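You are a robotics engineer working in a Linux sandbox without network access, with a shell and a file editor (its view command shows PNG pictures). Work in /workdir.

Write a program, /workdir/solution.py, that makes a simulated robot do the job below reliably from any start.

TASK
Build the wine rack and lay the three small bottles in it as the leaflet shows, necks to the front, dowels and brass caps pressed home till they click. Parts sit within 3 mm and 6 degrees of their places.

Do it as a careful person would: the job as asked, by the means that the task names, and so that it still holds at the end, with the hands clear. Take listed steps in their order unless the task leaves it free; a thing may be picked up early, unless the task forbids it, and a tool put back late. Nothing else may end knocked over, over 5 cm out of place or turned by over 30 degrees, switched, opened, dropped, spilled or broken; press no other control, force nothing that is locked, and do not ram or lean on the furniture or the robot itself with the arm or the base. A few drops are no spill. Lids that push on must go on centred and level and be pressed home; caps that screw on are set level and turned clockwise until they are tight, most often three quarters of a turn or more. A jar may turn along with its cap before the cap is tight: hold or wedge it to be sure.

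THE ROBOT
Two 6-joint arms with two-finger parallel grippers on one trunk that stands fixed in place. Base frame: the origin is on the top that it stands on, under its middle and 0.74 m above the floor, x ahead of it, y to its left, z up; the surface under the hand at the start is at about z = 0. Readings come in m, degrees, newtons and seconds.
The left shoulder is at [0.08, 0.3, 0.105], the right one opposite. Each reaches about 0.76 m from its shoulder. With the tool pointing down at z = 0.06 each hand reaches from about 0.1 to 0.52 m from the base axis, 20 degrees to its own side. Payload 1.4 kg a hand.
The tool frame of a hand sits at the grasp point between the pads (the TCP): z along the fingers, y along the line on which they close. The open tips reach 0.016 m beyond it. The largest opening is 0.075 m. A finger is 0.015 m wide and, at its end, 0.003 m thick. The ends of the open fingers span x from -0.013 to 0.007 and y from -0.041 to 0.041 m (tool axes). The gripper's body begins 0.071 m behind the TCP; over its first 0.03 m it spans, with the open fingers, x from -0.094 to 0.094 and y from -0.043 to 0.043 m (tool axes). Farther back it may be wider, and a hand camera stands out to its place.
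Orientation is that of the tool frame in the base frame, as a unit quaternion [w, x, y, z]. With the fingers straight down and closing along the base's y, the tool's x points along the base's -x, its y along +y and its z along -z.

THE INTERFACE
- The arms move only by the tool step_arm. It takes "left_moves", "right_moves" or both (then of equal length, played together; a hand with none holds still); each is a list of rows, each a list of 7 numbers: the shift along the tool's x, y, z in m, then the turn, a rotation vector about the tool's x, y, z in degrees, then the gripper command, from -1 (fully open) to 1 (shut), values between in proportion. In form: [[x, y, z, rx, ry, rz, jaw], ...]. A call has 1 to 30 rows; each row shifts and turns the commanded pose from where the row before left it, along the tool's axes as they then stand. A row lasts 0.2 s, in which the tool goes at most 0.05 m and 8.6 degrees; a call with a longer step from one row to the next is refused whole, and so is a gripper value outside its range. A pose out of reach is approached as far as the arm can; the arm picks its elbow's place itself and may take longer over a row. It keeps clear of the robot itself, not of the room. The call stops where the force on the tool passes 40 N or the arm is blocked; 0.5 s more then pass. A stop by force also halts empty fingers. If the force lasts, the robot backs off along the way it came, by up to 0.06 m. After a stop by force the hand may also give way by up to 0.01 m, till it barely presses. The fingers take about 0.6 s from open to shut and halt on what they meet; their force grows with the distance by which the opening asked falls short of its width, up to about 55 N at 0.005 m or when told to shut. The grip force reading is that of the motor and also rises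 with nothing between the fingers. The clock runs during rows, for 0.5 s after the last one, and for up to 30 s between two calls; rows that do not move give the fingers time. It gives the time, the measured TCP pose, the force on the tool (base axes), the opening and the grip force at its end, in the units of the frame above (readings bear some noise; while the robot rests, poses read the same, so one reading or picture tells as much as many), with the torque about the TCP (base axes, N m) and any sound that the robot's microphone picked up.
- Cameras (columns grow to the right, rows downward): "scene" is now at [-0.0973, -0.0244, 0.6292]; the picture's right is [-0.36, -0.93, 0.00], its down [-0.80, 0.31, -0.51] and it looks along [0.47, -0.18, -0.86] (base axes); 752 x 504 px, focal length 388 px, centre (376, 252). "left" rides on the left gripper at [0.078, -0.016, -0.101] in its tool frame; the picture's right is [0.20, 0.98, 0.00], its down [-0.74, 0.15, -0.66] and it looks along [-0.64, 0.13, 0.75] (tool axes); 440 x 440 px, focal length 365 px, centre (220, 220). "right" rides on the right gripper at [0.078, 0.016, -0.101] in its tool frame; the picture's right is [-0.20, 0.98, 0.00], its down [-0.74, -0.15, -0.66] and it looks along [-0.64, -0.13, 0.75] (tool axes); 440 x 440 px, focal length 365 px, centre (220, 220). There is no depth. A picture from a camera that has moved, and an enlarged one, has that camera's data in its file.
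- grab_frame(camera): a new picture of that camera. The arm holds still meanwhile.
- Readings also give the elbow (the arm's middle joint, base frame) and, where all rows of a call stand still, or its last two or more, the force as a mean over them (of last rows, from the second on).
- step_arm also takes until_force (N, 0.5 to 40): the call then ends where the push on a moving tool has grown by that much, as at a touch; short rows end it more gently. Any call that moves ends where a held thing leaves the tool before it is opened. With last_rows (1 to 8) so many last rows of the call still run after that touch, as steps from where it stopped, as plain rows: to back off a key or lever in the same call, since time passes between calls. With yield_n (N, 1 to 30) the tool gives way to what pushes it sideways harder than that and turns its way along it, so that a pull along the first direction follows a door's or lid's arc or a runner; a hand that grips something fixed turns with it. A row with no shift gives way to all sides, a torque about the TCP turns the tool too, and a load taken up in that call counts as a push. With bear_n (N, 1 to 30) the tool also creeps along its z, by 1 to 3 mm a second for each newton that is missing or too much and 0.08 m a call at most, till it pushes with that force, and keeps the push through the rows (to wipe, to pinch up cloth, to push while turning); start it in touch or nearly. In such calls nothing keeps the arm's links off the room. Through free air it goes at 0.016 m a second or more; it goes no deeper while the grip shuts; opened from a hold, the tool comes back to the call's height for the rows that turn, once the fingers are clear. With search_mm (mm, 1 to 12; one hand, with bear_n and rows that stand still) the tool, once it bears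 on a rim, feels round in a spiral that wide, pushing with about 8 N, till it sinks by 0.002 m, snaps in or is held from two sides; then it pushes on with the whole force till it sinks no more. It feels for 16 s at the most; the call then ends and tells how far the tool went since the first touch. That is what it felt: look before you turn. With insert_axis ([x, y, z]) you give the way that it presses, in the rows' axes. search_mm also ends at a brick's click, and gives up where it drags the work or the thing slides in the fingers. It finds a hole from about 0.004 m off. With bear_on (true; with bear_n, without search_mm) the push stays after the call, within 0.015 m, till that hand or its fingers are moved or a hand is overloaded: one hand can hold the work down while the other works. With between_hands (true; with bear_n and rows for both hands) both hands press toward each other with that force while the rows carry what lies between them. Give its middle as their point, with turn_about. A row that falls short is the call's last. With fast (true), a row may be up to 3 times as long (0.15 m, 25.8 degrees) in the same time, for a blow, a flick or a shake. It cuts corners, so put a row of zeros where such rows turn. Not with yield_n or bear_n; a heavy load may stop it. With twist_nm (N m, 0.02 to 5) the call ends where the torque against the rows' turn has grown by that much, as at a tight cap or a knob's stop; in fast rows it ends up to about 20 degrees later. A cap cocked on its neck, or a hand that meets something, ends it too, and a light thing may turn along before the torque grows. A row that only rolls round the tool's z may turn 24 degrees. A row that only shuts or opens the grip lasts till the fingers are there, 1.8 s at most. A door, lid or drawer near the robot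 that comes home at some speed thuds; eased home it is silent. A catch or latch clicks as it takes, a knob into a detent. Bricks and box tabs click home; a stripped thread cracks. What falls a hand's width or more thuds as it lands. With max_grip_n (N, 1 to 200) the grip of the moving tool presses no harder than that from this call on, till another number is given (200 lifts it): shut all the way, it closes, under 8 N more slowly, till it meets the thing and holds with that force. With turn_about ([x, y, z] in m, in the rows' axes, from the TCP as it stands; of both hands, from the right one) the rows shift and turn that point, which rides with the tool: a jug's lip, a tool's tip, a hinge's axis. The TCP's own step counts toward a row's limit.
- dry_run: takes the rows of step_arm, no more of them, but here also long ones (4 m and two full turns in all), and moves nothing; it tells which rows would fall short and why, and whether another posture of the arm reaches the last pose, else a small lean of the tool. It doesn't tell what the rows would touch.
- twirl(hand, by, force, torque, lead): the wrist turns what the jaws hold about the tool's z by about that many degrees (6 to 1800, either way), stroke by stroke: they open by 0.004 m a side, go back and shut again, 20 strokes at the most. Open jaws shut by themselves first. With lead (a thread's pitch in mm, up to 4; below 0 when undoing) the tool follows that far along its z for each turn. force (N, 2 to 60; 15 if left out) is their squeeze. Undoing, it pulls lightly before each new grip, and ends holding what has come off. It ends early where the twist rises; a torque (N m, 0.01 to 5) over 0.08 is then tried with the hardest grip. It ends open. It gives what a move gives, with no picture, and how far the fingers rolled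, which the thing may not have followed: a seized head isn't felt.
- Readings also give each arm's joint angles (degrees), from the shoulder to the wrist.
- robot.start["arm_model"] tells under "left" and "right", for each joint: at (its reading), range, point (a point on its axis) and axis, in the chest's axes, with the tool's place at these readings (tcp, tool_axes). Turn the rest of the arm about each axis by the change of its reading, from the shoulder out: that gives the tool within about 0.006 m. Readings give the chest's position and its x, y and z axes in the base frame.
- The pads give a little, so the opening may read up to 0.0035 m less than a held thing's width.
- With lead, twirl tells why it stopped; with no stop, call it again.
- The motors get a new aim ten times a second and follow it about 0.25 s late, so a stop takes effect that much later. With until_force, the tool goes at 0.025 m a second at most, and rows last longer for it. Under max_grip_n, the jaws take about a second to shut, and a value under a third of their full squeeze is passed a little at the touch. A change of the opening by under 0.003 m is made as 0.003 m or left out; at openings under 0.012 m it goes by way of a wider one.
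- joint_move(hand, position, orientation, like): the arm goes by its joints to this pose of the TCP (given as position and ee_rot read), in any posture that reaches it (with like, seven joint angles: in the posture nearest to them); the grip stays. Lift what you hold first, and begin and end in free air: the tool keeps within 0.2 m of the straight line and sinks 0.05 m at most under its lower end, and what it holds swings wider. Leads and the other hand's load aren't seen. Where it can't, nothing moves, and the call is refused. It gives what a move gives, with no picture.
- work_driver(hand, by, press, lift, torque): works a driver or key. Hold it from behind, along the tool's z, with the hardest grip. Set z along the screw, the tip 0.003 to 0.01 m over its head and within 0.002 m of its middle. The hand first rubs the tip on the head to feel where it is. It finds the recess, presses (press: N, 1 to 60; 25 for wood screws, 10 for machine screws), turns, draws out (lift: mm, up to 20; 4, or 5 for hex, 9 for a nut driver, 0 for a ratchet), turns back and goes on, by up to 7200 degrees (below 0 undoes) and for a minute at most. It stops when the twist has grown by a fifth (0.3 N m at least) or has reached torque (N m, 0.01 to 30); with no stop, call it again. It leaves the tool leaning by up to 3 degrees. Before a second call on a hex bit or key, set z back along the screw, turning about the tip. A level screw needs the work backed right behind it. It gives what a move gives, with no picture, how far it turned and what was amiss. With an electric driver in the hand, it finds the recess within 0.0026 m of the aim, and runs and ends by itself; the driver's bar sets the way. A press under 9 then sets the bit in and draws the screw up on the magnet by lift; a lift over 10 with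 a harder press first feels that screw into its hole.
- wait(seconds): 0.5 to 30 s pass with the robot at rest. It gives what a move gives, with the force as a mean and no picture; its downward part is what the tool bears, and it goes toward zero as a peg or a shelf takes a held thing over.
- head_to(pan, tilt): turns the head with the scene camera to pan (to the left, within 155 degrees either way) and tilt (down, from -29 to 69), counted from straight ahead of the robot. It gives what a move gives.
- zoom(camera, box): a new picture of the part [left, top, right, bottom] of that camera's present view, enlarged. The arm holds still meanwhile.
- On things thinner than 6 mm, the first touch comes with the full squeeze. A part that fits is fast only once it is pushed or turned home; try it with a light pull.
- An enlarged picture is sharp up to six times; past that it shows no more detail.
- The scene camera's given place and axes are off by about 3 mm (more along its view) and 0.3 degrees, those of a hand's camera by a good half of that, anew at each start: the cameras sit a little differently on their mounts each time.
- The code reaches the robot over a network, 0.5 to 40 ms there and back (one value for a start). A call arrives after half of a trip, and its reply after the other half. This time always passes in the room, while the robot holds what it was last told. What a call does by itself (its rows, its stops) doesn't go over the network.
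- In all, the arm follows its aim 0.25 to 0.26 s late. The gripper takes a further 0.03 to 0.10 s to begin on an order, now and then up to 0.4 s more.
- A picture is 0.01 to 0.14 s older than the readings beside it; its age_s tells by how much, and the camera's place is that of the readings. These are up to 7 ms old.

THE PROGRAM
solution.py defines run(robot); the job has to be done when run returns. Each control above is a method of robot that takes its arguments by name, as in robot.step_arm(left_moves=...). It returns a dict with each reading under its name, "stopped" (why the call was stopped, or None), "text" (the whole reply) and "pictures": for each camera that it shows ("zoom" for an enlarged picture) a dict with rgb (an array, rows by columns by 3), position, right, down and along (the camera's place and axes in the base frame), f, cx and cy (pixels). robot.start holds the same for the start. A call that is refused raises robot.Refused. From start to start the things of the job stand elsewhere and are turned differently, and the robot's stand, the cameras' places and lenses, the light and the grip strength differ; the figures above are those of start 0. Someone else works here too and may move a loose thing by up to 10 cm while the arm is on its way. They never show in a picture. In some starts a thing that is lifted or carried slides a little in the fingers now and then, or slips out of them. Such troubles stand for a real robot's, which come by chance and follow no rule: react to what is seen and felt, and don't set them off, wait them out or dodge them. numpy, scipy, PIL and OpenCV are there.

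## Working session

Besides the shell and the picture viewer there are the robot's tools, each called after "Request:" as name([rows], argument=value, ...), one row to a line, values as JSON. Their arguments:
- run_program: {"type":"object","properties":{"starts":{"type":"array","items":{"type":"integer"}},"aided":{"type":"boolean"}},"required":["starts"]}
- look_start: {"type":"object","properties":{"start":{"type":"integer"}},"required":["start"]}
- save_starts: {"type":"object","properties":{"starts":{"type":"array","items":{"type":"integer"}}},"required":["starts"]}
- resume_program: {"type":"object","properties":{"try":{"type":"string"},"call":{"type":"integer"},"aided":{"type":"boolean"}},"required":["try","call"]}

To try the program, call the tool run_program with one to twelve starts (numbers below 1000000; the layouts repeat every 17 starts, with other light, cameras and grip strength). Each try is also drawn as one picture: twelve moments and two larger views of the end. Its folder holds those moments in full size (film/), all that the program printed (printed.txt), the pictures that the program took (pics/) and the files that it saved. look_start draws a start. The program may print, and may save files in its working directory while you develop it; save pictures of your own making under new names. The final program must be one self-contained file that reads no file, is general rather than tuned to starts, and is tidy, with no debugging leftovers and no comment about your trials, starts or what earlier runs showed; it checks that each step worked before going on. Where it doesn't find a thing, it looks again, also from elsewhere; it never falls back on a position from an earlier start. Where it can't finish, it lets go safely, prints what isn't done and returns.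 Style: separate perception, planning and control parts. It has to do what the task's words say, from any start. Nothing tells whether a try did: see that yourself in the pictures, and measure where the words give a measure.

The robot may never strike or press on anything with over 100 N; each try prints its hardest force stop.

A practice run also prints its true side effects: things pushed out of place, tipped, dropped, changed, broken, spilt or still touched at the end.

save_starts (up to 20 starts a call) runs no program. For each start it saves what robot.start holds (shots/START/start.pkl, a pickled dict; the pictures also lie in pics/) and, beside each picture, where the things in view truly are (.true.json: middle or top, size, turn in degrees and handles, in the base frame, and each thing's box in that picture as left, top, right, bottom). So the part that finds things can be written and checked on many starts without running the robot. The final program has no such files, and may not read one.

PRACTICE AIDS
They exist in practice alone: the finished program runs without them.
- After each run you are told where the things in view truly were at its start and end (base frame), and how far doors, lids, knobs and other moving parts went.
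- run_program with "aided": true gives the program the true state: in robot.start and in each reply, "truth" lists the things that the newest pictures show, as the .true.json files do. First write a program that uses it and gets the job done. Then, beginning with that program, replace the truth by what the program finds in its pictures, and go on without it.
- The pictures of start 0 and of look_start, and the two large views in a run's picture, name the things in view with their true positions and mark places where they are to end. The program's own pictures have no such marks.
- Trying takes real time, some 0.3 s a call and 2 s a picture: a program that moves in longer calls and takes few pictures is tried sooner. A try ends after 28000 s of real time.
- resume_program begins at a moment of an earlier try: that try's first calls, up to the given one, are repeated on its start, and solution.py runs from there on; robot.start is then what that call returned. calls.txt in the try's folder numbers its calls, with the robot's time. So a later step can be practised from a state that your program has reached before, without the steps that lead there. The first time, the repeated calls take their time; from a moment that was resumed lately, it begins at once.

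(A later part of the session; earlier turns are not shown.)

```bash
cd /workdir; cat src/55_bench* src/80_skills*
```

```text
# ======================================================================================
# Perception: what is known of the bench
# ======================================================================================

SEEN, GONE = 0.38, 0.22
SEARCH_ORDER = [(BOARDS, 0.4), (["plinth"], 0.5), (["leaflet"], 0.45), (BOTTLES, 0.45), (RAILS, 0.6),
                (["cap"], 0.55), (["post"], 0.55), (["dowel"], 0.48)]


def bridge(along, heights):
    """The heights at -1 and 1 of the line that lies on these points like a stick with its middle at 0."""
    a, b = along < -0.05, along > 0.05
    slopes = (heights[b] - heights[a, None]) / (along[b] - along[a, None])
    middles = heights[b] - slopes * along[b]
    best = middles.argmax()
    return middles.flat[best] + slopes.flat[best] * np.array([-1, 1])


class Bench:
    """The kit's parts, the arms and the cameras, kept up to date from pictures."""

    def __init__(self):
        self.belief = Belief()
        self.linkages = {hand: Linkage(self.belief, hand) for hand in SIDE}
        self.cameras = {hand: Frame(self.belief, self.linkages[hand], np.eye(4), spread([1.2, 1.2, 2], 0.15))
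                        for hand in SIDE}
        self.cameras["scene"] = Frame(self.belief, None, np.eye(4), spread([3, 3, 5], 0.3))
        self.parts = [Part(self.belief, kind, SHAPES[kind]) for kind in KIT]
        self.plinth, self.steps = self.parts[KIT.index("plinth")], leaflet()
        self.front, self.refuted, self.stale = rot(EZ, -135 * DEG) @ EX, [], True

    def known(self, *kinds):
        return [part for part in self.parts if part.state != "lost" and (not kinds or part.kind in kinds)]

    def lost(self, *kinds):
        return [part for part in self.parts if part.state == "lost" and (not kinds or part.kind in kinds)]

    def free_places(self):
        """The empty places of the first step that has any."""
        return next((free for step in self.steps if (free := [place for place in step if not place.part])), [])

    def fill(self, place, part):
        """Notes a part as being in its place, whereby those of the steps before are built in."""
        place.part, part.state = part, "fitted"
        for step in takewhile(lambda step: place not in step, self.steps):
            for earlier in step:
                earlier.part.state = "built in"

    def leave(self, place, T):
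        """Notes that a hand has left a part in its place at about T, as far as holes and pegs allow."""
        home, up = self.plinth.pose @ place.local, place.error(inv(self.plinth.pose) @ T)[1]
        if place.kind not in BOTTLES:
            T = pose(T[:3, :3], (*home[:2, 3], T[2, 3]))
        place.part.attach(self.plinth, above(T, -up * (place.part.clicked or up < 0)), spread(1, 1.5))

    def vacate(self, part):
        part.state, part.clicked = "loose", False
        for place in chain(*self.steps):
            if place.part is part:
                place.part = None

    def lose(self, part):
        self.vacate(part)
        part.attach(None, part.pose, np.zeros((6, 6)))
        part.state = "lost"
        if part is self.plinth:
            self.front = part.pose[:3, 0]

    def find(self, part):
        """Notes a lost part as found; the plinth looks the same from behind, so it keeps the front that it had."""
        part.state = "loose"
        if part is self.plinth and self.front @ part.pose[:3, 0] < 0:
            part.reframe(part.pose @ turn(EZ, np.pi))

    def refute(self, part):
        """Notes that a close look did not find a part where it was thought to be."""
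        self.stale = True
        if part.state == "loose" and part.kind not in ["plinth", *FIXTURES]:
            self.refuted.append((part.kind, part.middle, 1.0))
            self.lose(part)

    def mistrust(self, part):
        """How often, of late, a part like this one was not found at its spot."""
        return sum(weight for kind, spot, weight in self.refuted
                   if kind == part.kind and norm(spot - part.middle) < 12 * MM)

    def touch(self, part, point, support, height):
        """Takes in that a point of one part rests on another at this height in its frame."""
        (A, JA), (B, JB) = part.linear(self.belief.mean), support.linear(self.belief.mean)
        spot = apply(A, point)
        self.belief.observe(np.r_[EZ, np.cross(spot, EZ)] @ (JA - JB), height - apply(inv(B), spot)[2], 0.5 * MM)

    def ground(self, X, without=None):
        """The height of what lies under these places."""
        height = np.zeros(len(X))
        for part in self.known(*SUPPORTS):
            near = norm(X[:, :2] - part.middle[:2]) < part.shape.reach
            if part is not without and part.state != "held" and near.any():
                height[near] = np.maximum(height[near], part.shape.top(part.pose, X[near]))
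        return height

    def set_down(self, part, T, eye=None, shifts=3.0, yaw=3.0):
        """Lets a part come to rest near T: it sinks or rises on the rays from the eye, or else straight."""
        def raised(point, height):
            return point + height * (EZ if eye is None else (eye - point) / (eye[2] - point[2]))

        shape, bar = part.shape, part.kind in RAILS
        if bar:
            T = rolled(shape, T, -wrap(roll_of(T), np.pi / 2))
        for _ in range(2):
            ground = self.ground(apply(T, shape.core), part) * (part.kind not in ["plinth", *FIXTURES])
            sunk = ground - apply(T, shape.skin)[:, 2]
            if bar:
                ends = apply(T, [(-110 * MM, 0, 0), (110 * MM, 0, 0)])
                a, b = map(raised, ends, bridge(shape.skin[:, 0] / (110 * MM), sunk))
                T = pose(rot(np.cross(T[:3, 0], unit(b - a)), 1.0) @ T[:3, :3], (a + b) / 2)
            else:
                T = pose(T[:3, :3], raised(T[:3, 3], np.percentile(sunk, 99)))
        upright = T[2, 2] > 0.995
        sure = np.ptp(ground) < 0.3 * MM and (upright or bar) or part.kind == "cap" and upright
        lying = isinstance(shape, Turned) and T[2, 2] < 0.85
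        flat = lying and np.ptp(ground) < 0.3 * MM and abs(T[2, 2]) < 0.05
        if sure:
            tilt, rise = 0.05, 0.15
        elif flat or part.kind in BOTTLES:
            tilt, rise = 1.5, 0.7
        else:
            tilt, rise = (8, 3) if lying else (2.5, 2.5)
        cov = spread([shifts, shifts, rise], [tilt * (3 if bar else 1), tilt, 2.5 * yaw if lying else yaw])
        part.attach(None, T, cov, level(*apply(T, shape.middle), bearing(T[:, 0])))

    def covers(self, camera, without=()):
        """What may hide things from a camera, as shapes, poses and margins."""
        pieces = [(part.shape, part.pose, 0.0) for part in self.known() if part not in without]
        for hand, linkage in self.linkages.items():
            if hand == camera:
                pieces += [(PALM, linkage.pose, 3 * MM)]
                pieces += [(finger.shape, finger.pose, 1.2 * MM) for finger in linkage.fingers if finger not in without]
            else:
                pieces += [(shape, T, 8 * MM) for shape, T in linkage.body(linkage.angles)]
        return pieces

    def match(self, view, camera, parts, slide=(), without=()):
        return align(self.belief, view, self.cameras[camera], parts, self.covers(camera, [*parts, *without]), slide)

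    def accept(self, match):
        self.belief.mean, self.belief.cov = match.mean, match.cov

    def around(self, view, camera, part):
        return view.crop(view.pixels(apply(inv(self.cameras[camera].pose) @ part.pose, part.shape.skin)), 45)

    def shown(self, view, camera, part):
        """The share of a part's outline that the picture would show."""
        back = inv(self.cameras[camera].pose)
        covers = [(shape, back @ T, grow) for shape, T, grow in self.covers(camera, [part])]
        M = back @ part.pose
        P = apply(M, part.shape.outline(inv(M)[:3, 3], part.shape.reach / 8)[0])
        return np.mean(view.inside(view.pixels(P)) & (P[:, 2] > 0.02) & uncovered(P, covers))

    def look(self, view, camera, slide=None):
        """Takes in a picture; tells for each part that it shows well enough how well its edges were met.

        The parts in slide (by default all that are not held) may lie far off, all by the same amount.
        """
        slide = [part for part in self.parts if part.state != "held"] if slide is None else slide
        back, parts = inv(self.cameras[camera].pose), []
        for part in self.known():
            P = apply(back @ part.pose, part.shape.skin)
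            if (view.inside(view.pixels(P)) & (P[:, 2] > 0.02)).sum() > 3:
                parts.append(part)
                part.doubt(spread([0.12, 0.12, 0.03], 0.03))
        if camera in SIDE:
            parts += self.linkages[camera].fingers
            self.belief.loosen(self.linkages[camera].rest, spread(0.12, 0.04))
        support, astray = {}, []
        for last in (False, False, True):
            if parts:
                match = self.match(view, camera, parts, slide, astray)
                support.update({part: match.support[part] for part in parts if match.seen[part] > 10})
                self.stale |= any(match.support[part] < GONE and match.seen[part] > 25 and part.state == "loose"
                                  for part in parts)
                poor = [part for part in parts if support.get(part, 1) < SEEN and part.kind != "finger"]
                if not poor or last:
                    self.accept(match)
                    break
                astray += poor
                parts = [part for part in parts if part not in astray]
        return support

    def refit(self, view, camera, part):
        """Takes a part as having moved, by as little as will do, if the picture shows so; gives its support."""
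        def skin(match):
            return apply(inv(self.cameras[camera].linear(match.mean)[0]) @ part.linear(match.mean)[0], part.shape.skin)

        if part.parent is None:
            axes, doubts = shift(*part.middle), [spread([s, s, 0.05], [0.02, 0.02, s]) for s in (2, 8)]
        elif part.parent is self.plinth:
            axes, doubts = shift(*part.middle), [spread(1.5, 3)]
        else:
            axes, doubts = part.parent.pose, [spread([s, 0.1, s], [0.2, 2 * s, 0.2]) for s in (1.3, 5, 12)]
        mean, cov = self.belief.mean.copy(), self.belief.cov.copy()
        near = norm(apply(inv(axes) @ part.pose, part.shape.skin)) < 50 * MM
        stayed = self.match(view, camera, [part], [part])
        moved = None
        for doubt in doubts:
            part.doubt(doubt, axes)
            trial = self.match(view, camera, [part], [part])
            moved = trial if not moved or trial.support[part] > moved.support[part] + 0.04 else moved
            if moved.support[part] > max(0.6, stayed.support[part] - 0.05):
                break
        way = norm(np.cross(skin(moved) - skin(stayed), unit(skin(stayed))))[near].max(initial=0)
        least_gain = -0.05 if way > 1.3 * MM and moved.support[part] > 0.65 else 0.12
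        if moved.support[part] > max(0.5, stayed.support[part] + least_gain):
            self.accept(moved)
            return moved.support[part]
        self.belief.mean, self.belief.cov = mean, cov
        return stayed.support[part]

    def recast(self, view, camera, part):
        """Swings an end of a lying part aside if it fits better so, since grain and shadow give false edges."""
        def fit(T):
            part.attach(None, T, spread(3, 4), shift(*apply(T, part.shape.middle)))
            return self.match(close, camera, [part])

        start, close, shape = part.pose, self.around(view, camera, part), part.shape
        ends = apply(start, [shape.low, shape.high])
        swung = [about(end, way * MM / shape.reach) @ start for end in ends for way in (4, -4)]
        self.accept(fit(max([start, *swung], key=lambda T: fit(T).support[part] + 0.05 * (T is start))))

    def overlaps(self, part):
        skin = apply(part.pose, 0.7 * part.shape.skin + 0.3 * part.shape.middle)
        others = [other for other in self.known()
                  if other is not part and ((other.kind in BOARDS) == (part.kind in BOARDS) or not part.upright)]
        return any(np.mean(other.shape.distance(apply(inv(other.pose), skin)) < -1.5 * MM) > 0.08 for other in others)

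    def put(self, view, camera, part, T, board=None):
        """Supposes a lost part at T, free or in a board's seat; tells whether it could be seen there."""
        if board:
            part.attach(board, T, spread([1, 1, 3], 2) if board is self.plinth else spread([1, 1, 0.4], 1))
        else:
            self.set_down(part, T, self.cameras[camera].pose[:3, 3])
        return self.shown(view, camera, part) > 0.25 and not self.overlaps(part)

    def test(self, search, view, camera, part, T, board=None):
        """How well a lost part fits the picture near T, and the match."""
        for _ in range(2):
            if not self.put(view, camera, part, T, board):
                return 0.0, None
            close = self.around(view, camera, part)
            match = self.match(close, camera, [part])
            T = part.linear(match.mean)[0]
            if board or match.support[part] < 0.35:
                break
        if part.shape.reach > 50 * MM or board:
            return match.support[part], match
        seen = self.cameras[camera].pose @ inv(self.cameras[camera].linear(match.mean)[0]) @ T
        return (search.merit(close, part.shape, seen, self.covers(camera, [part])) + match.support[part]) / 2, match

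    def trials(self, search, view, camera, kind):
        """Poses that are worth testing for a lost part, each with the board whose seat it is."""
        part, (board_kind, seats) = self.lost(kind)[0], SLOTS.get(kind, ("", []))
        seats = [(board.pose @ T, board) for board in self.known(board_kind) for T in seats]
        seats += [(above(plinth.pose @ place.local, height), plinth) for plinth in self.known("plinth")
                  for place in self.free_places() if place.kind == kind for height in (0, 8 * MM)]
        found = [seat for seat in seats if search.tint(kind, seat[0]) > 0.5]
        for group in stances(kind):
            free = ((T, None) for T in islice(search.propose(kind, group), 30) if self.put(view, camera, part, T))
            found += islice(free, len(self.lost(kind)) + 3)
        return found

    def search(self, view, camera, leniency=1.0):
        """Looks for the lost parts all over a picture, the large ones first."""
        def merit(kind, T, board):
            part = self.lost(kind)[0]
            fit, match = self.test(search, view, camera, part, T, board)
            return fit - 0.15 * self.mistrust(part), match

        def explain():
            search.back = inv(self.cameras[camera].pose)
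            for part in filterfalse(explained.__contains__, self.known()):
                explained.append(part)
                search.explain(part.shape, part.pose, self.covers(camera, [part]))
                if part.kind in ["leaflet", *BOTTLES]:
< truncated lines 284-359 >
            part, arm.load, arm.weight = arm.load, None, 0.0
            self.bench.lose(part)
            raise Missed(f"the {part.kind} slipped out")

    def see(self, camera, parts=(), points=None, slide=None):
        """Takes in a picture, in which a load may have slid; it has to show these parts near their known places."""
        view = self.eyes.shot(camera, points)
        if camera in self.arms and self.arms[camera].load:
            self.feel(self.arms[camera])
            self.bench.refit(view, camera, self.arms[camera].load)
        support = self.bench.look(view, camera, slide)
        for part in parts:
            if support.get(part, 1) < SEEN:
                support[part] = self.bench.refit(view, camera, part)
                self.expect(part, support[part] > SEEN)
        return support

    def expect(self, part, there):
        if not there:
            self.bench.refute(part)
            raise Missed(f"the {part.kind} is not where it was")

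    def inspect(self, part):
        """Looks at a lying part with all cameras, to tell whether it is there and at what height."""
        self.bench.recast(self.eyes.shot("scene", apply(part.pose, part.shape.skin)), "scene", part)
        part.doubt(spread(2, 2), shift(*part.middle))
        looks = []
        for hand, arm in self.arms.items():
            if (angles := Planner(self.bench).outlook(hand, part.middle)) is not None:
                self.travel(arm, angles)
                looks.append(self.see(hand, [part]))
        looks.append(self.see("scene", points=apply(part.pose, part.shape.skin)))
        best = max((support[part] for support in looks if part in support), default=1)
        self.expect(part, best > (SEEN if self.bench.mistrust(part) else 0.55) and not self.bench.overlaps(part))

    def approach(self, part, hold, closely):
        """Brings the open fingers over a part, looks, and lines them up if room is tight; gives the tool's goal."""
        arm, tips, local = self.arms[hold.hand], np.array([(0, 0, 15 * MM)]), inv(part.pose) @ hold.tool
        self.travel(arm, arm.reach(above(hold.tool, hold.grasp.hover)), hold.opening)
        self.see(arm.hand, [part])
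        if closely:
            top = apply(part.pose, part.shape.skin)[:, 2].max()
            clear = max(top + 6 * MM - apply(part.pose @ local, tips)[0, 2], 10 * MM)
            arm.glide(above(part.pose @ local, min(clear, hold.grasp.hover)))
            self.see(arm.hand, [part])
            arm.aim(part.pose @ local, tips, 1 * MM, False, 3)
        return part.pose @ local

    def descend(self, arm, part, goal):
        """Lowers the fingers to a part, with a halt on the way, in which the slow wrist catches up."""
        for _ in range(2):
            arm.arrive(above(goal, 6 * MM), 2.5 * MM)
            arm.arrive(goal, 1.5 * MM)
            if norm(arm.tool[:3, 3] - goal[:3, 3]) < 4 * MM:
                return
        raise Missed(f"the fingers did not get down to the {part.kind}")

    def nudge(self, part, hold, way):
        """Pushes a lying part over the ground with the fingertips."""
        arm, start = self.arms[hold.hand], self.approach(part, hold, True)
        self.descend(arm, part, start)
        self.bench.lose(part)
        self.bench.stale = True
        arm.glide(shift(*way) @ start, 0.03, free=False)
        arm.glide(shift(*-6 * MM * unit(way)) @ arm.tool, free=False)
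        self.rise(arm)

    def grip(self, part, hold):
        """Closes a hand on a part."""
        part.reframe(hold.pose)
        arm, grasp = self.arms[hold.hand], hold.grasp.tool
        goal = self.approach(part, hold, hold.slack < 6 * MM)
        self.descend(arm, part, goal)
        arm.close(200)
        if not -4.5 * MM < arm.gap - hold.grasp.width < 2.5 * MM:
            arm.open(hold.opening)
            self.bench.refute(part)
            raise Missed(f"the fingers missed the {part.kind}")
        off = untwist(inv(arm.tool) @ goal) * (1, 0, 1, 0, 1, 0)
        part.attach(arm.linkage, arm.tool @ twist(off) @ inv(grasp), spread([0.6, 0.3, 0.5], [0.7, 1.5, 1]), arm.tool)
        arm.load, arm.width = part, arm.gap
        return arm

    def pick(self, part, hold):
        arm = self.grip(part, hold)
        self.bench.vacate(part)
        part.state, arm.weight = "held", BOTTLE_WEIGHT * (part.kind in BOTTLES)
        self.rise(arm)
        self.see(arm.hand)
        return arm

    def bring(self, arm, goals, height, shown=()):
        """Carries the load to that height over the best goal pose, where some parts must show; gives the hold."""
        part = arm.load
        for _ in range(3):
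            before, planner = part.offset, Planner(self.bench, part)
            grasp = Grasp(inv(before), arm.width / MM + 1.5, 0)
            hold = planner.hold(arm.hand, grasp, [T for goal in goals for T in variants(part.kind, goal)])
            if hold is None:
                raise Missed(f"the {part.kind} cannot be set down as it is held")
            self.travel(arm, arm.reach(above(hold.tool, max(height, HOVER))))
            self.see(arm.hand, shown)
            if norm(apply(before, part.shape.skin) - apply(part.offset, part.shape.skin)).max() < 6 * MM:
                break
        return hold

    def release(self, arm, opening):
        """Opens the fingers on the load; gives its pose."""
        arm.weight = 0.0
        arm.relax()
        part, T = arm.load, arm.load.pose
        arm.open(opening)
        part.attach(None, T, spread(2, 2))
        part.state, arm.load = "loose" if part.state == "held" else part.state, None
        return T

    def rise(self, arm):
        """Lifts a hand straight up, as far as the arm and the rest of the robot allow."""
        room = partial(Planner(self.bench).own_room, arm.hand, gap=arm.gap)
        for height in (HOVER, 0.6 * HOVER, 0.3 * HOVER):
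            angles = arm.linkage.solve(above(arm.tool, height))
            if joint_room(angles) > 0 and room(angles) > min(room(arm.angles), 0) - 3 * MM:
                return arm.glide(above(arm.tool, height), 0.08)

    def lower(self, arm, T, give):
        """Lowers the load till it rests at T."""
        for _ in range(3):
            arm.glide(above(T, -give) @ inv(arm.load.offset), 0.02, free=False)
            if arm.load.pose[2, 3] < T[2, 3] + 0.7 * MM:
                break

    def put_down(self, arm, goals):
        """Sets the load down at one of these poses."""
        part, hold = arm.load, self.bring(arm, goals, 0)
        arm.glide(above(hold.pose, 5 * MM) @ inv(part.offset))
        self.lower(arm, hold.pose, 0.8 * MM)
        self.release(arm, hold.opening)
        tipped = abs(arm.tool[2, 1]) > 0.5
        self.bench.set_down(part, hold.pose, shifts=5 if tipped else 2)
        if tipped:
            arm.glide(arm.tool @ shift(z=-30 * MM), 0.04, free=False)
        self.rise(arm)
        self.see(arm.hand, [part])

    def unload(self, arm):
        """Lowers the load onto whatever is below it, and lets it go there."""
        part, hand = arm.load, np.r_[finger_skin(arm.gap), HAND_SKIN[arm.hand]]
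        room = Planner(self.bench, part).relief.over(np.r_[apply(part.pose, part.shape.skin), apply(arm.tool, hand)], 1)
        with suppress(Missed):
            arm.glide(above(arm.tool, -max(room, 0)), 0.04, free=False)
        self.release(arm, arm.gap + 10 * MM)
        self.bench.lose(part)
        self.rise(arm)

    def entry(self, place, spin):
        """The pose in which a part just meets the plinth's hole or its pegs' tops."""
        home = self.bench.plinth.pose @ place.local @ spin
        if not place.pegs:
            return above(home, 12 * MM)
        tops = np.array([apply(peg.part.pose, peg.part.shape.length * EZ) for peg in place.pegs])
        swing = wrap(bearing(tops[1] - tops[0]) - bearing(home[:3, 0]), np.pi) if len(tops) > 1 else 0
        return pose(rot(EZ, swing) @ home[:3, :3], tops.mean(0))

    def fit(self, arm, place):
        """Puts the load in its place in the rack."""
        part, plinth = arm.load, self.bench.plinth
        home = plinth.pose @ place.local
        rise = 14 * MM if part.kind in BOTTLES else self.entry(place, np.eye(4))[2, 3] - home[2, 3]
        hold = self.bring(arm, [home], rise + 15 * MM, [plinth, part])
        spin = inv(home) @ hold.pose
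        if part.kind in BOTTLES:
            self.lay(arm, place, spin)
        else:
            self.thread(arm, place, spin)
        self.bench.fill(place, part)
        with self.letting_go(arm, place, hold):
            self.seat(arm, place, spin)

    def mend(self, place, hold):
        """Sets a part right that sits poorly in its place."""
        arm = self.grip(place.part, hold)
        with self.letting_go(arm, place, hold):
            self.true_up(arm, place)
            self.seat(arm, place, self.spin(place))

    @contextmanager
    def letting_go(self, arm, place, hold):
        """Leaves the load in the rack, come what may, and looks how it sits."""
        part = arm.load
        try:
            yield
        finally:
            if arm.load:
                self.bench.leave(place, self.release(arm, hold.opening))
                self.rise(arm)
        self.see(arm.hand, [part, self.bench.plinth])

    def spin(self, place):
        """The turn that takes a place's frame to the one in which its part is held."""
        home = self.bench.plinth.pose @ place.local
        if place.kind in RAILS:
            return turn(EZ, np.pi * (home[:3, 0] @ place.part.pose[:3, 0] < 0))
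        return turn(EZ, bearing((inv(home) @ place.part.pose)[:3, 0]))

    def true_up(self, arm, place):
        """Moves a part that is in its place within its play, till it is square."""
        for _ in range(2):
            self.see(arm.hand, [place.part])
            home = self.bench.plinth.pose @ place.local @ self.spin(place)
            home[2, 3] = place.part.pose[2, 3] + 2 * MM * (place.kind in BOTTLES)
            arm.arrive(home @ inv(place.part.offset), 0.6 * MM, False)

    def lay(self, arm, place, spin):
        """Lines a bottle up just above its notches."""
        part, plinth = arm.load, self.bench.plinth
        ends = apply(part.offset, [(0, 0, 35 * MM), (0, 0, 155 * MM)])
        arm.glide(above(plinth.pose @ place.local @ spin, 12 * MM) @ inv(part.offset), 0.04)
        self.see(arm.hand, [part])
        self.see("scene", points=apply(part.pose, part.shape.skin))
        arm.glide(above(plinth.pose @ place.local @ spin, 5 * MM) @ inv(part.offset), 0.04)
        arm.aim(plinth.pose @ place.local @ spin @ inv(part.offset), ends, 1 * MM, False, 3)

    def thread(self, arm, place, spin):
        """Gets the load's holes over their pegs, or a dowel into its hole."""
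        def tool(height):
            return shift(*aside) @ above(self.entry(place, spin), height) @ inv(part.offset)

        def depth():
            return self.entry(place, spin)[2, 3] - apply(part.pose, place.mouths)[:, 2].max()

        part = arm.load
        for attempt in range(8):
            aside = 1.0 * MM * (attempt > 1) * rot(EZ, 2.4 * attempt) @ EX
            arm.glide(tool(6 * MM), 0.05)
            if depth() > -3 * MM:
                arm.glide(tool(7 * MM), 0.05)
            if attempt % 2 == 0:
                spots = apply(self.entry(place, spin), np.r_[place.mouths - 10 * MM * EZ, place.mouths + 25 * MM * EZ])
                self.see(arm.hand, [part, *(peg.part for peg in place.pegs)], spots)
                self.see("scene", points=spots)
            drop, _ = arm.aim(tool(-0.5 * MM), apply(part.offset, place.mouths), 0.6 * MM)
            arm.land(drop, 5.5 * MM)
            for force in (3, 7):
                if 1 * MM < depth() < 4.5 * MM:
                    arm.push(above(arm.tool, -3 * MM), part.offset[:3, 3], force)
            if depth() > 4.5 * MM:
                return
            if len(place.mouths) == 1 and depth() < 2 * MM:
                support = place.pegs[0].part if place.pegs else self.bench.plinth
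                top = support.shape.length if place.pegs else support.shape.high[2]
                self.bench.touch(part, place.mouths[0], support, top - 0.5 * MM)
            arm.glide(above(arm.tool, 5 * MM))
        raise Missed(f"the {part.kind} does not go in")

    def seat(self, arm, place, spin):
        """Slides the load down, and presses it home if it is to click."""
        part, home = arm.load, self.bench.plinth.pose @ place.local @ spin
        if part.kind in BOTTLES:
            return self.lower(arm, home, 1.5 * MM)
        if place.kind in ("post", "cap") or place.pegs and not place.mends:
            entry = self.entry(place, spin)
            home = above(entry, home[2, 3] - entry[2, 3])
        tool, foot, arm.clicked = home @ inv(part.offset), part.offset[:3, 3], part.clicked
        if not place.clicks:
            arm.glide(above(tool, -0.5 * MM), 0.04, free=False)
        for force in (5, 11, 17, 24, 31) if place.clicks else (2, 5, 9):
            if arm.clicked if place.clicks else part.pose[2, 3] - home[2, 3] < 1.2 * MM:
                break
            arm.push(tool, foot, force)
        part.clicked = arm.clicked

    def drag(self, place, hold, target):
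        """Drags the plinth to a level pose by a rail on it, or just to that spot by a dowel, on which it swivels."""
        plinth, arm = self.bench.plinth, self.grip(place.part, hold)
        with self.letting_go(arm, place, hold):
            for _ in range(12):
                start, pivot = plinth.pose, place.part.pose[:3, 3] if place.clicks else plinth.pose[:3, 3]
                way, swing = (target - start)[:3, 3] * (1, 1, 0), wrap(bearing(target[:3, 0]) - bearing(start[:3, 0]))
                if norm(way) < 8 * MM and abs(swing) < 3 * DEG or norm(way) < 20 * MM and place.clicks:
                    break
                swing = np.clip(swing, -24 * DEG, 24 * DEG) * (norm(way) < 25 * MM)
                way *= min(1, 0.05 / norm(way))
                effort = DRAG / np.hypot(norm(way), DRAG_RADIUS * swing)
                held, goal = inv(arm.tool) @ start, shift(*way) @ start @ turn(EZ, swing * (not place.clicks))
                wrench = np.r_[effort * way, 0, 0, effort * DRAG_RADIUS ** 2 * swing * (not place.clicks)]
                arm.haul(goal @ inv(held), apply(inv(arm.tool), pivot), wrench, 0.05)
                arm.relax()
                self.feel(arm)
                lever, now = pivot - start[:3, 3], arm.tool @ held
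                now = about(now[:3, 3] + lever, np.cross(lever, way)[2] / (DRAG_RADIUS ** 2 + lever @ lever)) @ now
                plinth.attach(None, level(*now[:2, 3], 0, bearing(now[:3, 0])), spread([4, 4, 0.1], [0.03, 0.03, 3]))
                for part in self.bench.known():
                    if part.parent is plinth:
                        part.doubt(spread(0.3, 1))
                self.see("scene", [plinth], apply(plinth.pose, plinth.shape.skin), [plinth])
            self.true_up(arm, place)
```

```bash
cd /workdir; cat src/90_job* src/40_belief*
```

```text
# ======================================================================================
# The job
# ======================================================================================

# Tool poses (x, y, z in m, heading and lean in degrees) from which the hands' cameras overlook the bench
OUTLOOKS = {"right": [(0.27, -0.12, 0.15, 50, 15), (0.24, -0.03, 0.16, 75, 30), (0.27, -0.26, 0.15, -30, 12),
                      (0.14, -0.425, 0.115, -58, -8)],
            "left": [(0.24, 0.2, 0.16, -30, 15), (0.32, 0.2, 0.16, -85, 15)]}


class Job:
    """Decides what to do next from the state of the bench, and mends what goes wrong."""
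    MOST_STEPS, MOST_TROUBLES, MOST_DRAGS = 120, 10, 6

    def __init__(self, robot):
        self.bench = Bench()
        self.skills = Skills(robot, self.bench)
        self.arms, self.eyes = self.skills.arms, self.skills.eyes
        self.tried, self.misses, self.inspected = {part: [] for part in self.bench.parts}, Counter(), set()
        self.drags, self.troubles, self.calibrated, self.pushed = 0, 0, False, np.zeros(3)
        self.mishaps = (Missed, robot.Refused, ValueError, LookupError)

    def park(self):
        for arm in self.arms.values():
            if arm.hand == "right" and arm.angles[0] < ASIDE[0][0] + 12 * DEG:
                arm.sweep([[ASIDE[0], PARKED["right"]]])
            elif not arm.parked:
                self.skills.go(arm, PARKED[arm.hand])

    def survey(self):
        """Finds all parts with the scene camera, with the arms out of its way."""
        self.park()
        self.arms["right"].anchor()
        self.arms["right"].sweep([ASIDE])
        self.bench.review(self.eyes.mosaic(), "scene", insist=self.troubles > 2)
        self.inspected.clear()
        self.park()

    def tour(self):
        """Looks the bench over with the hands' cameras, which also shows how far the arms are off their readings."""
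        for hand, outlooks in OUTLOOKS.items():
            arm = self.arms[hand]
            for *point, heading, lean in outlooks:
                T = shift(*point) @ tool_turn(heading * DEG, lean * DEG)
                self.skills.travel(arm, arm.reach(Planner(self.bench).clear_of_all(hand, T)))
                view = self.eyes.shot(hand)
                for part, support in self.bench.look(view, hand).items():
                    if support < GONE:
                        self.bench.refute(part)
                self.bench.search(view, hand, 1.3 if self.calibrated else 1.0)
        self.calibrated = True

    def facing(self):
        """The plinth's pose for building: between the boards, with its front to the robot."""
        boards, now = [board.pose for board in self.bench.known(*BOARDS)], self.bench.plinth.pose
        if len(boards) < 2:
            return level(*now[:2, 3], 0, -np.pi / 2)
        x, y = np.mean([T[:2, 3] for T in boards], 0)
        return level(x - 0.04, y, 0, np.mean([bearing(T[:, 0]) for T in boards]) - np.pi / 2)

    def carry(self, part, goals, place=None):
        """Makes the next move of a part's route to one of the goal poses; tells whether there is a route."""
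        if part.toppled and part not in self.inspected:
            self.inspected.add(part)
            self.skills.inspect(part)
        planner = Planner(self.bench, part)
        if place and part.kind in RAILS and not part.upright:
            goals, place = planner.tipping_places(), None
        _, start, end, last = planner.route(goals, place is not None, self.tried[part])
        if start is None:
            return False
        self.tried[part].append((start.hand, start.grasp))
        self.misses[part] += 1
        arm = self.skills.pick(part, start)
        del self.misses[part]
        if last and place:
            self.skills.fit(arm, place)
        else:
            self.skills.put_down(arm, [end.pose])
        return True

    def clear(self, part, keep_out=()):
        """Moves a loose part out of these circles and away from where the plinth is and is to be."""
        keep_out = [*keep_out, *((T[:3, 3], 0.175) for T in (self.bench.plinth.pose, self.facing()))]
        planner = Planner(self.bench, part)
        return self.carry(part, planner.resting_places(part.middle, planner.stances()[0], 8, keep_out))

    def loose(self, *kinds):
        return [part for part in self.bench.known(*kinds)
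                if part.state == "loose" and part.kind not in ["plinth", *FIXTURES]]

    def missing(self):
        """The lost parts without which the work cannot go on; a large one might be lying in the way."""
        needed = ["plinth"] + [place.kind for place in self.bench.free_places()]
        return [part for part in self.bench.lost(*needed) if part.shape.reach > 50 * MM or not self.loose(*needed)]

    def adopt(self):
        """Takes on a loose part that is found in a free place."""
        for place in self.bench.free_places():
            for part in self.loose(place.kind):
                aside, up = place.error(inv(self.bench.plinth.pose) @ part.pose)
                if aside < 5 * MM and up < 9 * MM:
                    part.attach(self.bench.plinth, part.pose, spread(1, 1))
                    self.bench.fill(place, part)
                    return True
        return False

    def flaw(self, place):
        """What is amiss with the part in a place, if anything."""
        aside, up = place.error(inv(self.bench.plinth.pose) @ place.part.pose)
        if place.clicks and not place.part.clicked:
            return "did not click"
        if place.clicks and place.part.state == "built in":
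            return None
        if up > 2.4 * MM:
            return "is not fully down"
        play = 2.2 * MM if place.local[2, 3] < 20 * MM or place.kind in BOTTLES else 4 * MM
        return "is not square" if aside > play else None

    def fitted(self, *kinds):
        return [place for place in chain(*self.bench.steps)
                if place.part and place.part.state == "fitted" and (not kinds or place.kind in kinds)]

    def mend(self):
        for place in self.fitted():
            if place.mends < 2 and self.flaw(place):
                place.mends += 1
                if hold := Planner(self.bench, place.part).purchase():
                    self.skills.mend(place, hold)
                    return True
        return False

    def make_room(self):
        """Clears the plinth's surroundings and drags it to where the arms work well and its front faces the robot."""
        plinth, places, target = self.bench.plinth, self.bench.free_places(), self.facing()
        now, kinds = plinth.pose, [place.kind for place in places]
        far, askew = norm(now[:2, 3] - target[:2, 3]) > 35 * MM, abs(bearing((inv(target) @ now)[:, 0])) > 10 * DEG
        cramped = far and any(place.kind == "dowel" and cramped_spot((now @ place.local)[:3, 3]) for place in places)
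        due = (far or askew) and self.drags < self.MOST_DRAGS and not any(place.part for place in self.bench.steps[2])
        course = drag_course(now, target if due else now)
        for part in self.loose():
            skin = apply(part.pose, part.shape.skin)
            near = min(plinth.shape.distance(apply(inv(T), skin)).min() for T in course) < 8 * MM
            if near and (part.kind not in kinds or cramped) and self.clear(part):
                return True
        if cramped:
            course = drag_course(now, shift(*(target - now)[:3, 3]) @ now)[:3]
        for place in self.fitted(*(["dowel"] if cramped else RAILS)) if due else ():
            self.drags += 1
            if hold := Planner(self.bench, place.part).handle(course):
                self.skills.drag(place, hold, target)
                return True
        return False

    def build(self):
        """Takes a part to a free place, or else moves something that keeps it from being taken."""
        plinth, places = self.bench.plinth, self.bench.free_places()
        for part in self.loose(*(place.kind for place in places)):
            if self.misses[part] > 2 and self.misses.pop(part) and self.work_free(part):
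                return True
        if places[0].kind in ("dowel", "post", "cap"):
            places.sort(key=lambda place: -norm((plinth.pose @ place.local)[:2, 3] - (0.06, -0.3)))
        for place in places:
            home = plinth.pose @ place.local
            parts = sorted(self.loose(place.kind), key=lambda part: (not part.upright, norm(part.middle - home[:3, 3])))
            for part in parts:
                if self.carry(part, [home], place):
                    return True
        return any(self.work_free(part) for part in self.loose(*(place.kind for place in places)))

    def work_free(self, part):
        """Makes room for the fingers at a part, by moving a neighbour or by pushing the part itself."""
        def gap(other):
            return other.shape.distance(apply(inv(other.pose) @ part.pose, part.shape.skin)).min()

        def clear(other):
            return self.clear(other, [(part.middle, part.shape.reach + 0.11)])

        neighbours = sorted((other for other in self.loose() if other is not part and gap(other) < 70 * MM), key=gap)
        neighbours.sort(key=lambda other: not Planner(self.bench, part, [other]).holds(part.pose))
        if any(map(clear, neighbours)):
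            return True
        if (part.toppled or part.kind in RAILS) and (push := Planner(self.bench, part).nudge(self.pushed)):
            hold, self.pushed = push
            self.skills.nudge(part, hold, self.pushed)
            return True
        return False

    def advance(self):
        """Does the next piece of work; tells whether there was any."""
        bench = self.bench
        if bench.stale:
            self.survey()
        if not self.calibrated:
            self.tour()
            return True
        if self.missing():
            self.tour()
        if missing := self.missing():
            raise Missed(f"the {missing[0].kind} is nowhere to be seen")
        if self.adopt() or self.mend() or bench.free_places() and (self.make_room() or self.build()):
            return True
        if bench.free_places():
            raise Missed(f"there is no way to fit the {bench.free_places()[0].kind}")
        return False

    def free_hands(self):
        """Lifts the hands off what they were at, and sets down what they hold."""
        for arm in self.arms.values():
            if not arm.parked:
                arm.relax()
                with suppress(Missed):
                    self.skills.feel(arm)
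                with suppress(Missed):
                    self.skills.rise(arm)
            for stance in 2 * Planner(self.bench, arm.load).stances() if arm.load else ():
                if part := arm.load:
                    with suppress(Missed):
                        self.skills.put_down(arm, Planner(self.bench, part).resting_places(part.middle, stance, 24))
            if arm.load:
                self.skills.unload(arm)

    def work(self):
        """Goes on till a last survey shows nothing more to do, or too many troubles come in a row."""
        checked = False
        for _ in range(self.MOST_STEPS):
            try:
                if self.troubles:
                    self.free_hands()
                busy, self.troubles = self.advance(), 0
                if checked and not busy:
                    return
                checked = not busy
                self.bench.stale |= checked
            except self.mishaps as trouble:
                print(f"Trouble: {trouble}.")
                self.troubles, self.bench.stale = self.troubles + 1, True
                if self.troubles == self.MOST_TROUBLES:
                    break
        for step in (self.free_hands, self.park):
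            with suppress(*self.mishaps):
                step()

    def report(self):
        undone = [f"Not done: a {place.kind} {flaw}." for place in chain(*self.bench.steps)
                  if (flaw := self.flaw(place) if place.part else "is not in its place")]
        print("\n".join(undone) or "The rack is built and the three bottles lie in it.")


def run(robot):
    job = Job(robot)
    job.work()
    job.report()
# ======================================================================================
# Perception: one Kalman filter over the cameras' mounts, the arms' errors and the parts' places
# ======================================================================================

def spread(shifts, turns):
    """A covariance of a twist from deviations in mm and degrees."""
    return np.diag(np.r_[np.broadcast_to(shifts, 3) * MM, np.broadcast_to(turns, 3) * DEG] ** 2)


class Belief:
    """A Gaussian over all unknowns, which their owners hold as blocks."""

    def __init__(self):
        self.mean, self.cov = np.zeros(0), np.zeros((0, 0))

    def add(self, cov, mean=0.0):
        block = slice(len(self.mean), len(self.mean) + len(cov))
        self.mean, self.cov = np.r_[self.mean, np.broadcast_to(mean, len(cov))], np.pad(self.cov, (0, len(cov)))
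        self.cov[block, block] = cov
        return block

    def reset(self, block, cov):
        self.mean[block] = self.cov[block] = self.cov[:, block] = 0
        self.cov[block, block] = cov

    def loosen(self, block, cov, keep=1.0):
        """Adds uncertainty to a block, of whose old value only the share keep lasts."""
        self.mean[block] *= keep
        self.cov[block] *= keep
        self.cov[:, block] *= keep
        self.cov[block, block] += cov

    def observe(self, gradient, error, noise):
        """Takes in one measured number that is off by this error from what the mean gives."""
        reach = self.cov @ gradient
        gain = reach / (gradient @ reach + noise ** 2)
        self.mean, self.cov = self.mean + gain * error, self.cov - np.outer(gain, reach)


class Frame:
    """A pose that hangs on a parent frame (or the room), uncertain by a twist in its own axes."""

    def __init__(self, belief, parent, local, cov):
        self.belief, self.parent, self.local = belief, parent, local
        self.block = None if cov is None else belief.add(cov)

    def linear(self, x):
        """The pose for the unknowns x, and its twist in the room for a change of each of them."""
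        T, J = self.parent.linear(x) if self.parent else (np.eye(4), np.zeros((6, len(x))))
        T = T @ self.local
        if self.block:
            T = T @ twist(x[self.block])
            J[:, self.block] += adjoint(T)
        return T, J

    @property
    def pose(self):
        return self.linear(self.belief.mean)[0]

    @property
    def offset(self):
        """The pose in the parent's frame."""
        return self.local @ twist(self.belief.mean[self.block]) if self.block else self.local

    def attach(self, parent, T, cov, axes=None):
        """Hangs the frame on a parent at the room pose T; cov is for a twist of the axes (default: level at T)."""
        A = adjoint(inv(T) @ (shift(*T[:3, 3]) if axes is None else axes))
        self.parent, self.local = parent, inv(parent.pose) @ T if parent else T
        self.belief.reset(self.block, A @ cov @ A.T)

    def doubt(self, cov, axes=None):
        """Adds the uncertainty of a twist of the frame axes (default: level at its own place)."""
        T = self.pose
        A = adjoint(inv(T) @ (shift(*T[:3, 3]) if axes is None else axes))
        self.belief.loosen(self.block, A @ cov @ A.T)

    def reframe(self, T):
        """Calls another room pose the frame's own, for a thing that looks the same there."""
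        change, cov = inv(self.pose) @ T, self.belief.cov
        self.local, self.belief.mean[self.block] = self.offset @ change, 0
        cov[self.block] = adjoint(inv(change)) @ cov[self.block]
        cov[:, self.block] = cov[:, self.block] @ adjoint(inv(change)).T


class Part(Frame):
    """A frame with a shape; its state is lost, loose, held, fitted or built in."""

    def __init__(self, belief, kind, shape, parent=None, cov=np.zeros((6, 6))):
        super().__init__(belief, parent, np.eye(4), cov)
        self.kind, self.shape, self.state, self.clicked = kind, shape, "lost", False

    @property
    def middle(self):
        return apply(self.pose, self.shape.middle)

    @property
    def upright(self):
        return self.pose[2, 2] > 0.85

    @property
    def toppled(self):
        return self.kind not in BOTTLES and self.pose[2, 2] < 0.995


class Linkage:
    """Where an arm's tool truly is: joint offsets, sag, a shifted base and a rest that varies with the posture."""
    REST = spread(0.5, 0.15)

    def __init__(self, belief, hand):
        self.belief, self.hand, self.angles, self.barred = belief, hand, None, []
        self.offsets = belief.add(np.eye(6) * (1.5 * DEG) ** 2)
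        self.sag = belief.add(np.diag(np.array([0, 0.04, 0.06, 0.25, 0.4, 0]) * DEG) ** 2,
                              np.array([0, 0.04, 0.07, 0.45, 1.0, 0]) * DEG)
        self.base, self.rest = belief.add(spread(5, 0.7)), belief.add(self.REST)
        self.fingers = [Part(belief, "finger", FINGERS[side], self, cov=None) for side in (1, -1)]

    def linear(self, x, angles=None):
        angles = self.angles if angles is None else angles
        torques, B = weight_torques(self.hand, angles), twist(x[self.base])
        T, points, axes = forward(self.hand, angles + x[self.offsets] + x[self.sag] * torques)
        T = B @ T @ twist(x[self.rest])
        J = np.zeros((6, len(x)))
        J[:, self.offsets] = adjoint(B) @ np.c_[np.cross(points, axes), axes].T
        J[:, self.sag] = J[:, self.offsets] * torques
        J[:, self.base], J[:, self.rest] = adjoint(B), adjoint(T)
        return T, J

    @property
    def pose(self):
        return self.at(self.angles)

    def at(self, angles):
        return self.linear(self.belief.mean, angles)[0]

    def solve(self, T, rounds=2):
        """The angles at which the tool truly is at T, or None."""
        x = self.belief.mean
        bent = inverse(self.hand, inv(twist(x[self.base])) @ T @ inv(twist(x[self.rest])))
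        if bent is None:
            return None
        angles = bent - x[self.offsets]
        for _ in range(rounds):
            angles = bent - x[self.offsets] - x[self.sag] * weight_torques(self.hand, angles)
        return angles

    def update(self, angles, gap):
        if self.angles is not None:
            keep = np.exp(-norm(angles - self.angles) / (40 * DEG))
            self.belief.loosen(self.rest, (1 - keep ** 2) * self.REST, keep)
        self.angles = angles
        for finger, side in zip(self.fingers, (1, -1)):
            finger.local = shift(y=side * gap / 2)

    def body(self, angles):
        """The arm as shapes with their poses."""
        T, points = self.at(angles), forward(self.hand, angles)[1]
        pieces = [(finger.shape, T @ finger.local) for finger in self.fingers] + [(PALM, T), (HAND_CAMERA, T)]
        joints = [points[0] * (1, 1, 0), *points[1:4], points[5]]
        for a, b in zip(joints, joints[1:]):
            axis = unit(b - a)
            along = pose(rot(unit(np.cross(EZ, axis)), np.arccos(axis[2])), a)
            pieces.append((Shape(cylinders=[(0.036, -0.035, norm(b - a) + 0.035)]), along))
        return pieces


class Match:
    """The outcome of laying parts on a picture: a new mean and covariance, and how well their edges were met."""

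    def __init__(self, mean, cov, support, seen):
        self.mean, self.cov, self.support, self.seen = mean, cov, support, seen


STRETCH = 0.7 * MM * 24 * MM


def align(belief, view, camera, parts, covers, slide=()):
    """An iterated Kalman step that lays the parts' edges on the picture's; covers are (shape, room pose, margin).

    Light makes things look a little larger or smaller than they are, so each part may swell and stretch as a whole.
    """
    def relate(x):
        C, Jc = camera.linear(x)
        back = inv(C)
        frames = [part.linear(x) for part in parts]
        return back, [back @ T for T, _ in frames], np.concatenate([adjoint(back) @ (J - Jc) for _, J in frames])

    def outlines(back, poses):
        fixed = [(shape, back @ T, grow) for shape, T, grow in covers]
        moving = [(part.shape, M, 1.2 * MM if part.kind == "finger" else 0.0) for part, M in zip(parts, poses)]
        return [visible_edges(view, part.shape, M, fixed + moving[:i] + moving[i + 1:])
                for i, (part, M) in enumerate(zip(parts, poses))]

    x, count = belief.mean.copy(), len(parts)
    back, poses, J = relate(x)
    edges = outlines(back, poses)
    blocks = [slice(6 * i, 6 * i + 6) for i in range(count)]
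    S, spans = J @ belief.cov @ J.T, np.full(count, 2.5)
    for i, (M, (X, D, _)) in enumerate(zip(poses, edges)):
        if len(X):
            G = edge_gradients(view, apply(M, X), project_edges(view, M, X, D)[1])
            spans[i] += 2.5 * np.sqrt(np.percentile(((G @ S[blocks[i], blocks[i]]) * G).sum(1), 80))
    final = False
    for turn_number in range(12):
        flat = [project_edges(view, M, X, D) for M, (X, D, _) in zip(poses, edges)]
        wide = [i for i in range(count)
                if turn_number == 0 and parts[i] in slide and spans[i] > 12 and len(edges[i][0])]
        if wide:
            uv, normal, W = (np.concatenate([(*flat[i], edges[i][2])[k] for i in wide]) for k in range(3))
            slid = ((best_slide(view, uv, normal, W, min(spans[wide].max(), 110)) - uv) * normal).sum(1)
            slid = dict(zip(wide, np.split(slid, np.cumsum([len(edges[i][0]) for i in wide])[:-1])))
        spans = np.minimum(spans, 36)
        rows = {}
        for i, (M, (X, _, W), (uv, normal)) in enumerate(zip(poses, edges, flat)):
            if len(X) and (i in wide or not wide):
                P = apply(M, X)
                offset, clear = (slid[i], np.ones(len(X))) if i in wide else match_edges(view, uv, normal, spans[i])
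                noise = np.hypot(0.5, 0.12 * MM * view.f / np.median(P[:, 2]))
                G = edge_gradients(view, P, normal)
                shape = parts[i].shape
                growth = np.array([0.7 * noise * np.median(P[:, 2]) / view.f * shape.outward(X),
                                   STRETCH / shape.reach ** 2 * (X - shape.middle)])
                rows[i] = G, offset, W * clear, noise, (G[:, :3] * (growth @ M[:3, :3].T)).sum(-1)
        S, moved, step = J @ belief.cov @ J.T, J @ (x - belief.mean), np.zeros(6 * count)
        for tight in (0.6, 0.4, 0.25, 0.25):
            A, b = np.zeros((6 * count, 6 * count)), np.zeros(6 * count)
            for i, (G, offset, W, noise, swell) in rows.items():
                width = max(tight * spans[i], 1.5 * noise)
                w = W / (1 + len(W) / 40) / max(noise, 0.1 * spans[i]) ** 2
                if i not in wide:
                    w = w / (1 + ((offset - G @ step[blocks[i]]) / width) ** 2) ** 2
                weighted = G.T * w - (G.T * w) @ swell.T @ np.linalg.solve(np.eye(2) + (swell * w) @ swell.T, swell * w)
                A[blocks[i], blocks[i]], b[blocks[i]] = weighted @ G, weighted @ offset
            gain = np.linalg.inv(np.eye(6 * count) + A @ S)
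            pull = gain @ (b + A @ moved)
            step = S @ pull - moved
        reach = belief.cov @ J.T
        x = belief.mean + reach @ pull
        if final:
            break
        final = spans.max() <= 4
        back, poses, J = relate(x)
        if wide or final or turn_number == 2:
            edges = outlines(back, poses)
        spans = np.maximum(np.minimum(spans * 0.65, 20 if wide else 36), 2.5)
    support, seen = dict.fromkeys(parts, 0.0), dict.fromkeys(parts, 0.0)
    for i, (G, offset, W, noise, swell) in rows.items():
        seen[parts[i]] = edges[i][2].sum()
        support[parts[i]] = W @ np.exp(-0.5 * ((offset - G @ step[blocks[i]]) / (2.5 * noise)) ** 2) / seen[parts[i]]
    cov = belief.cov - reach @ gain @ A @ reach.T
    return Match(x, (cov + cov.T) / 2, support, seen)
```

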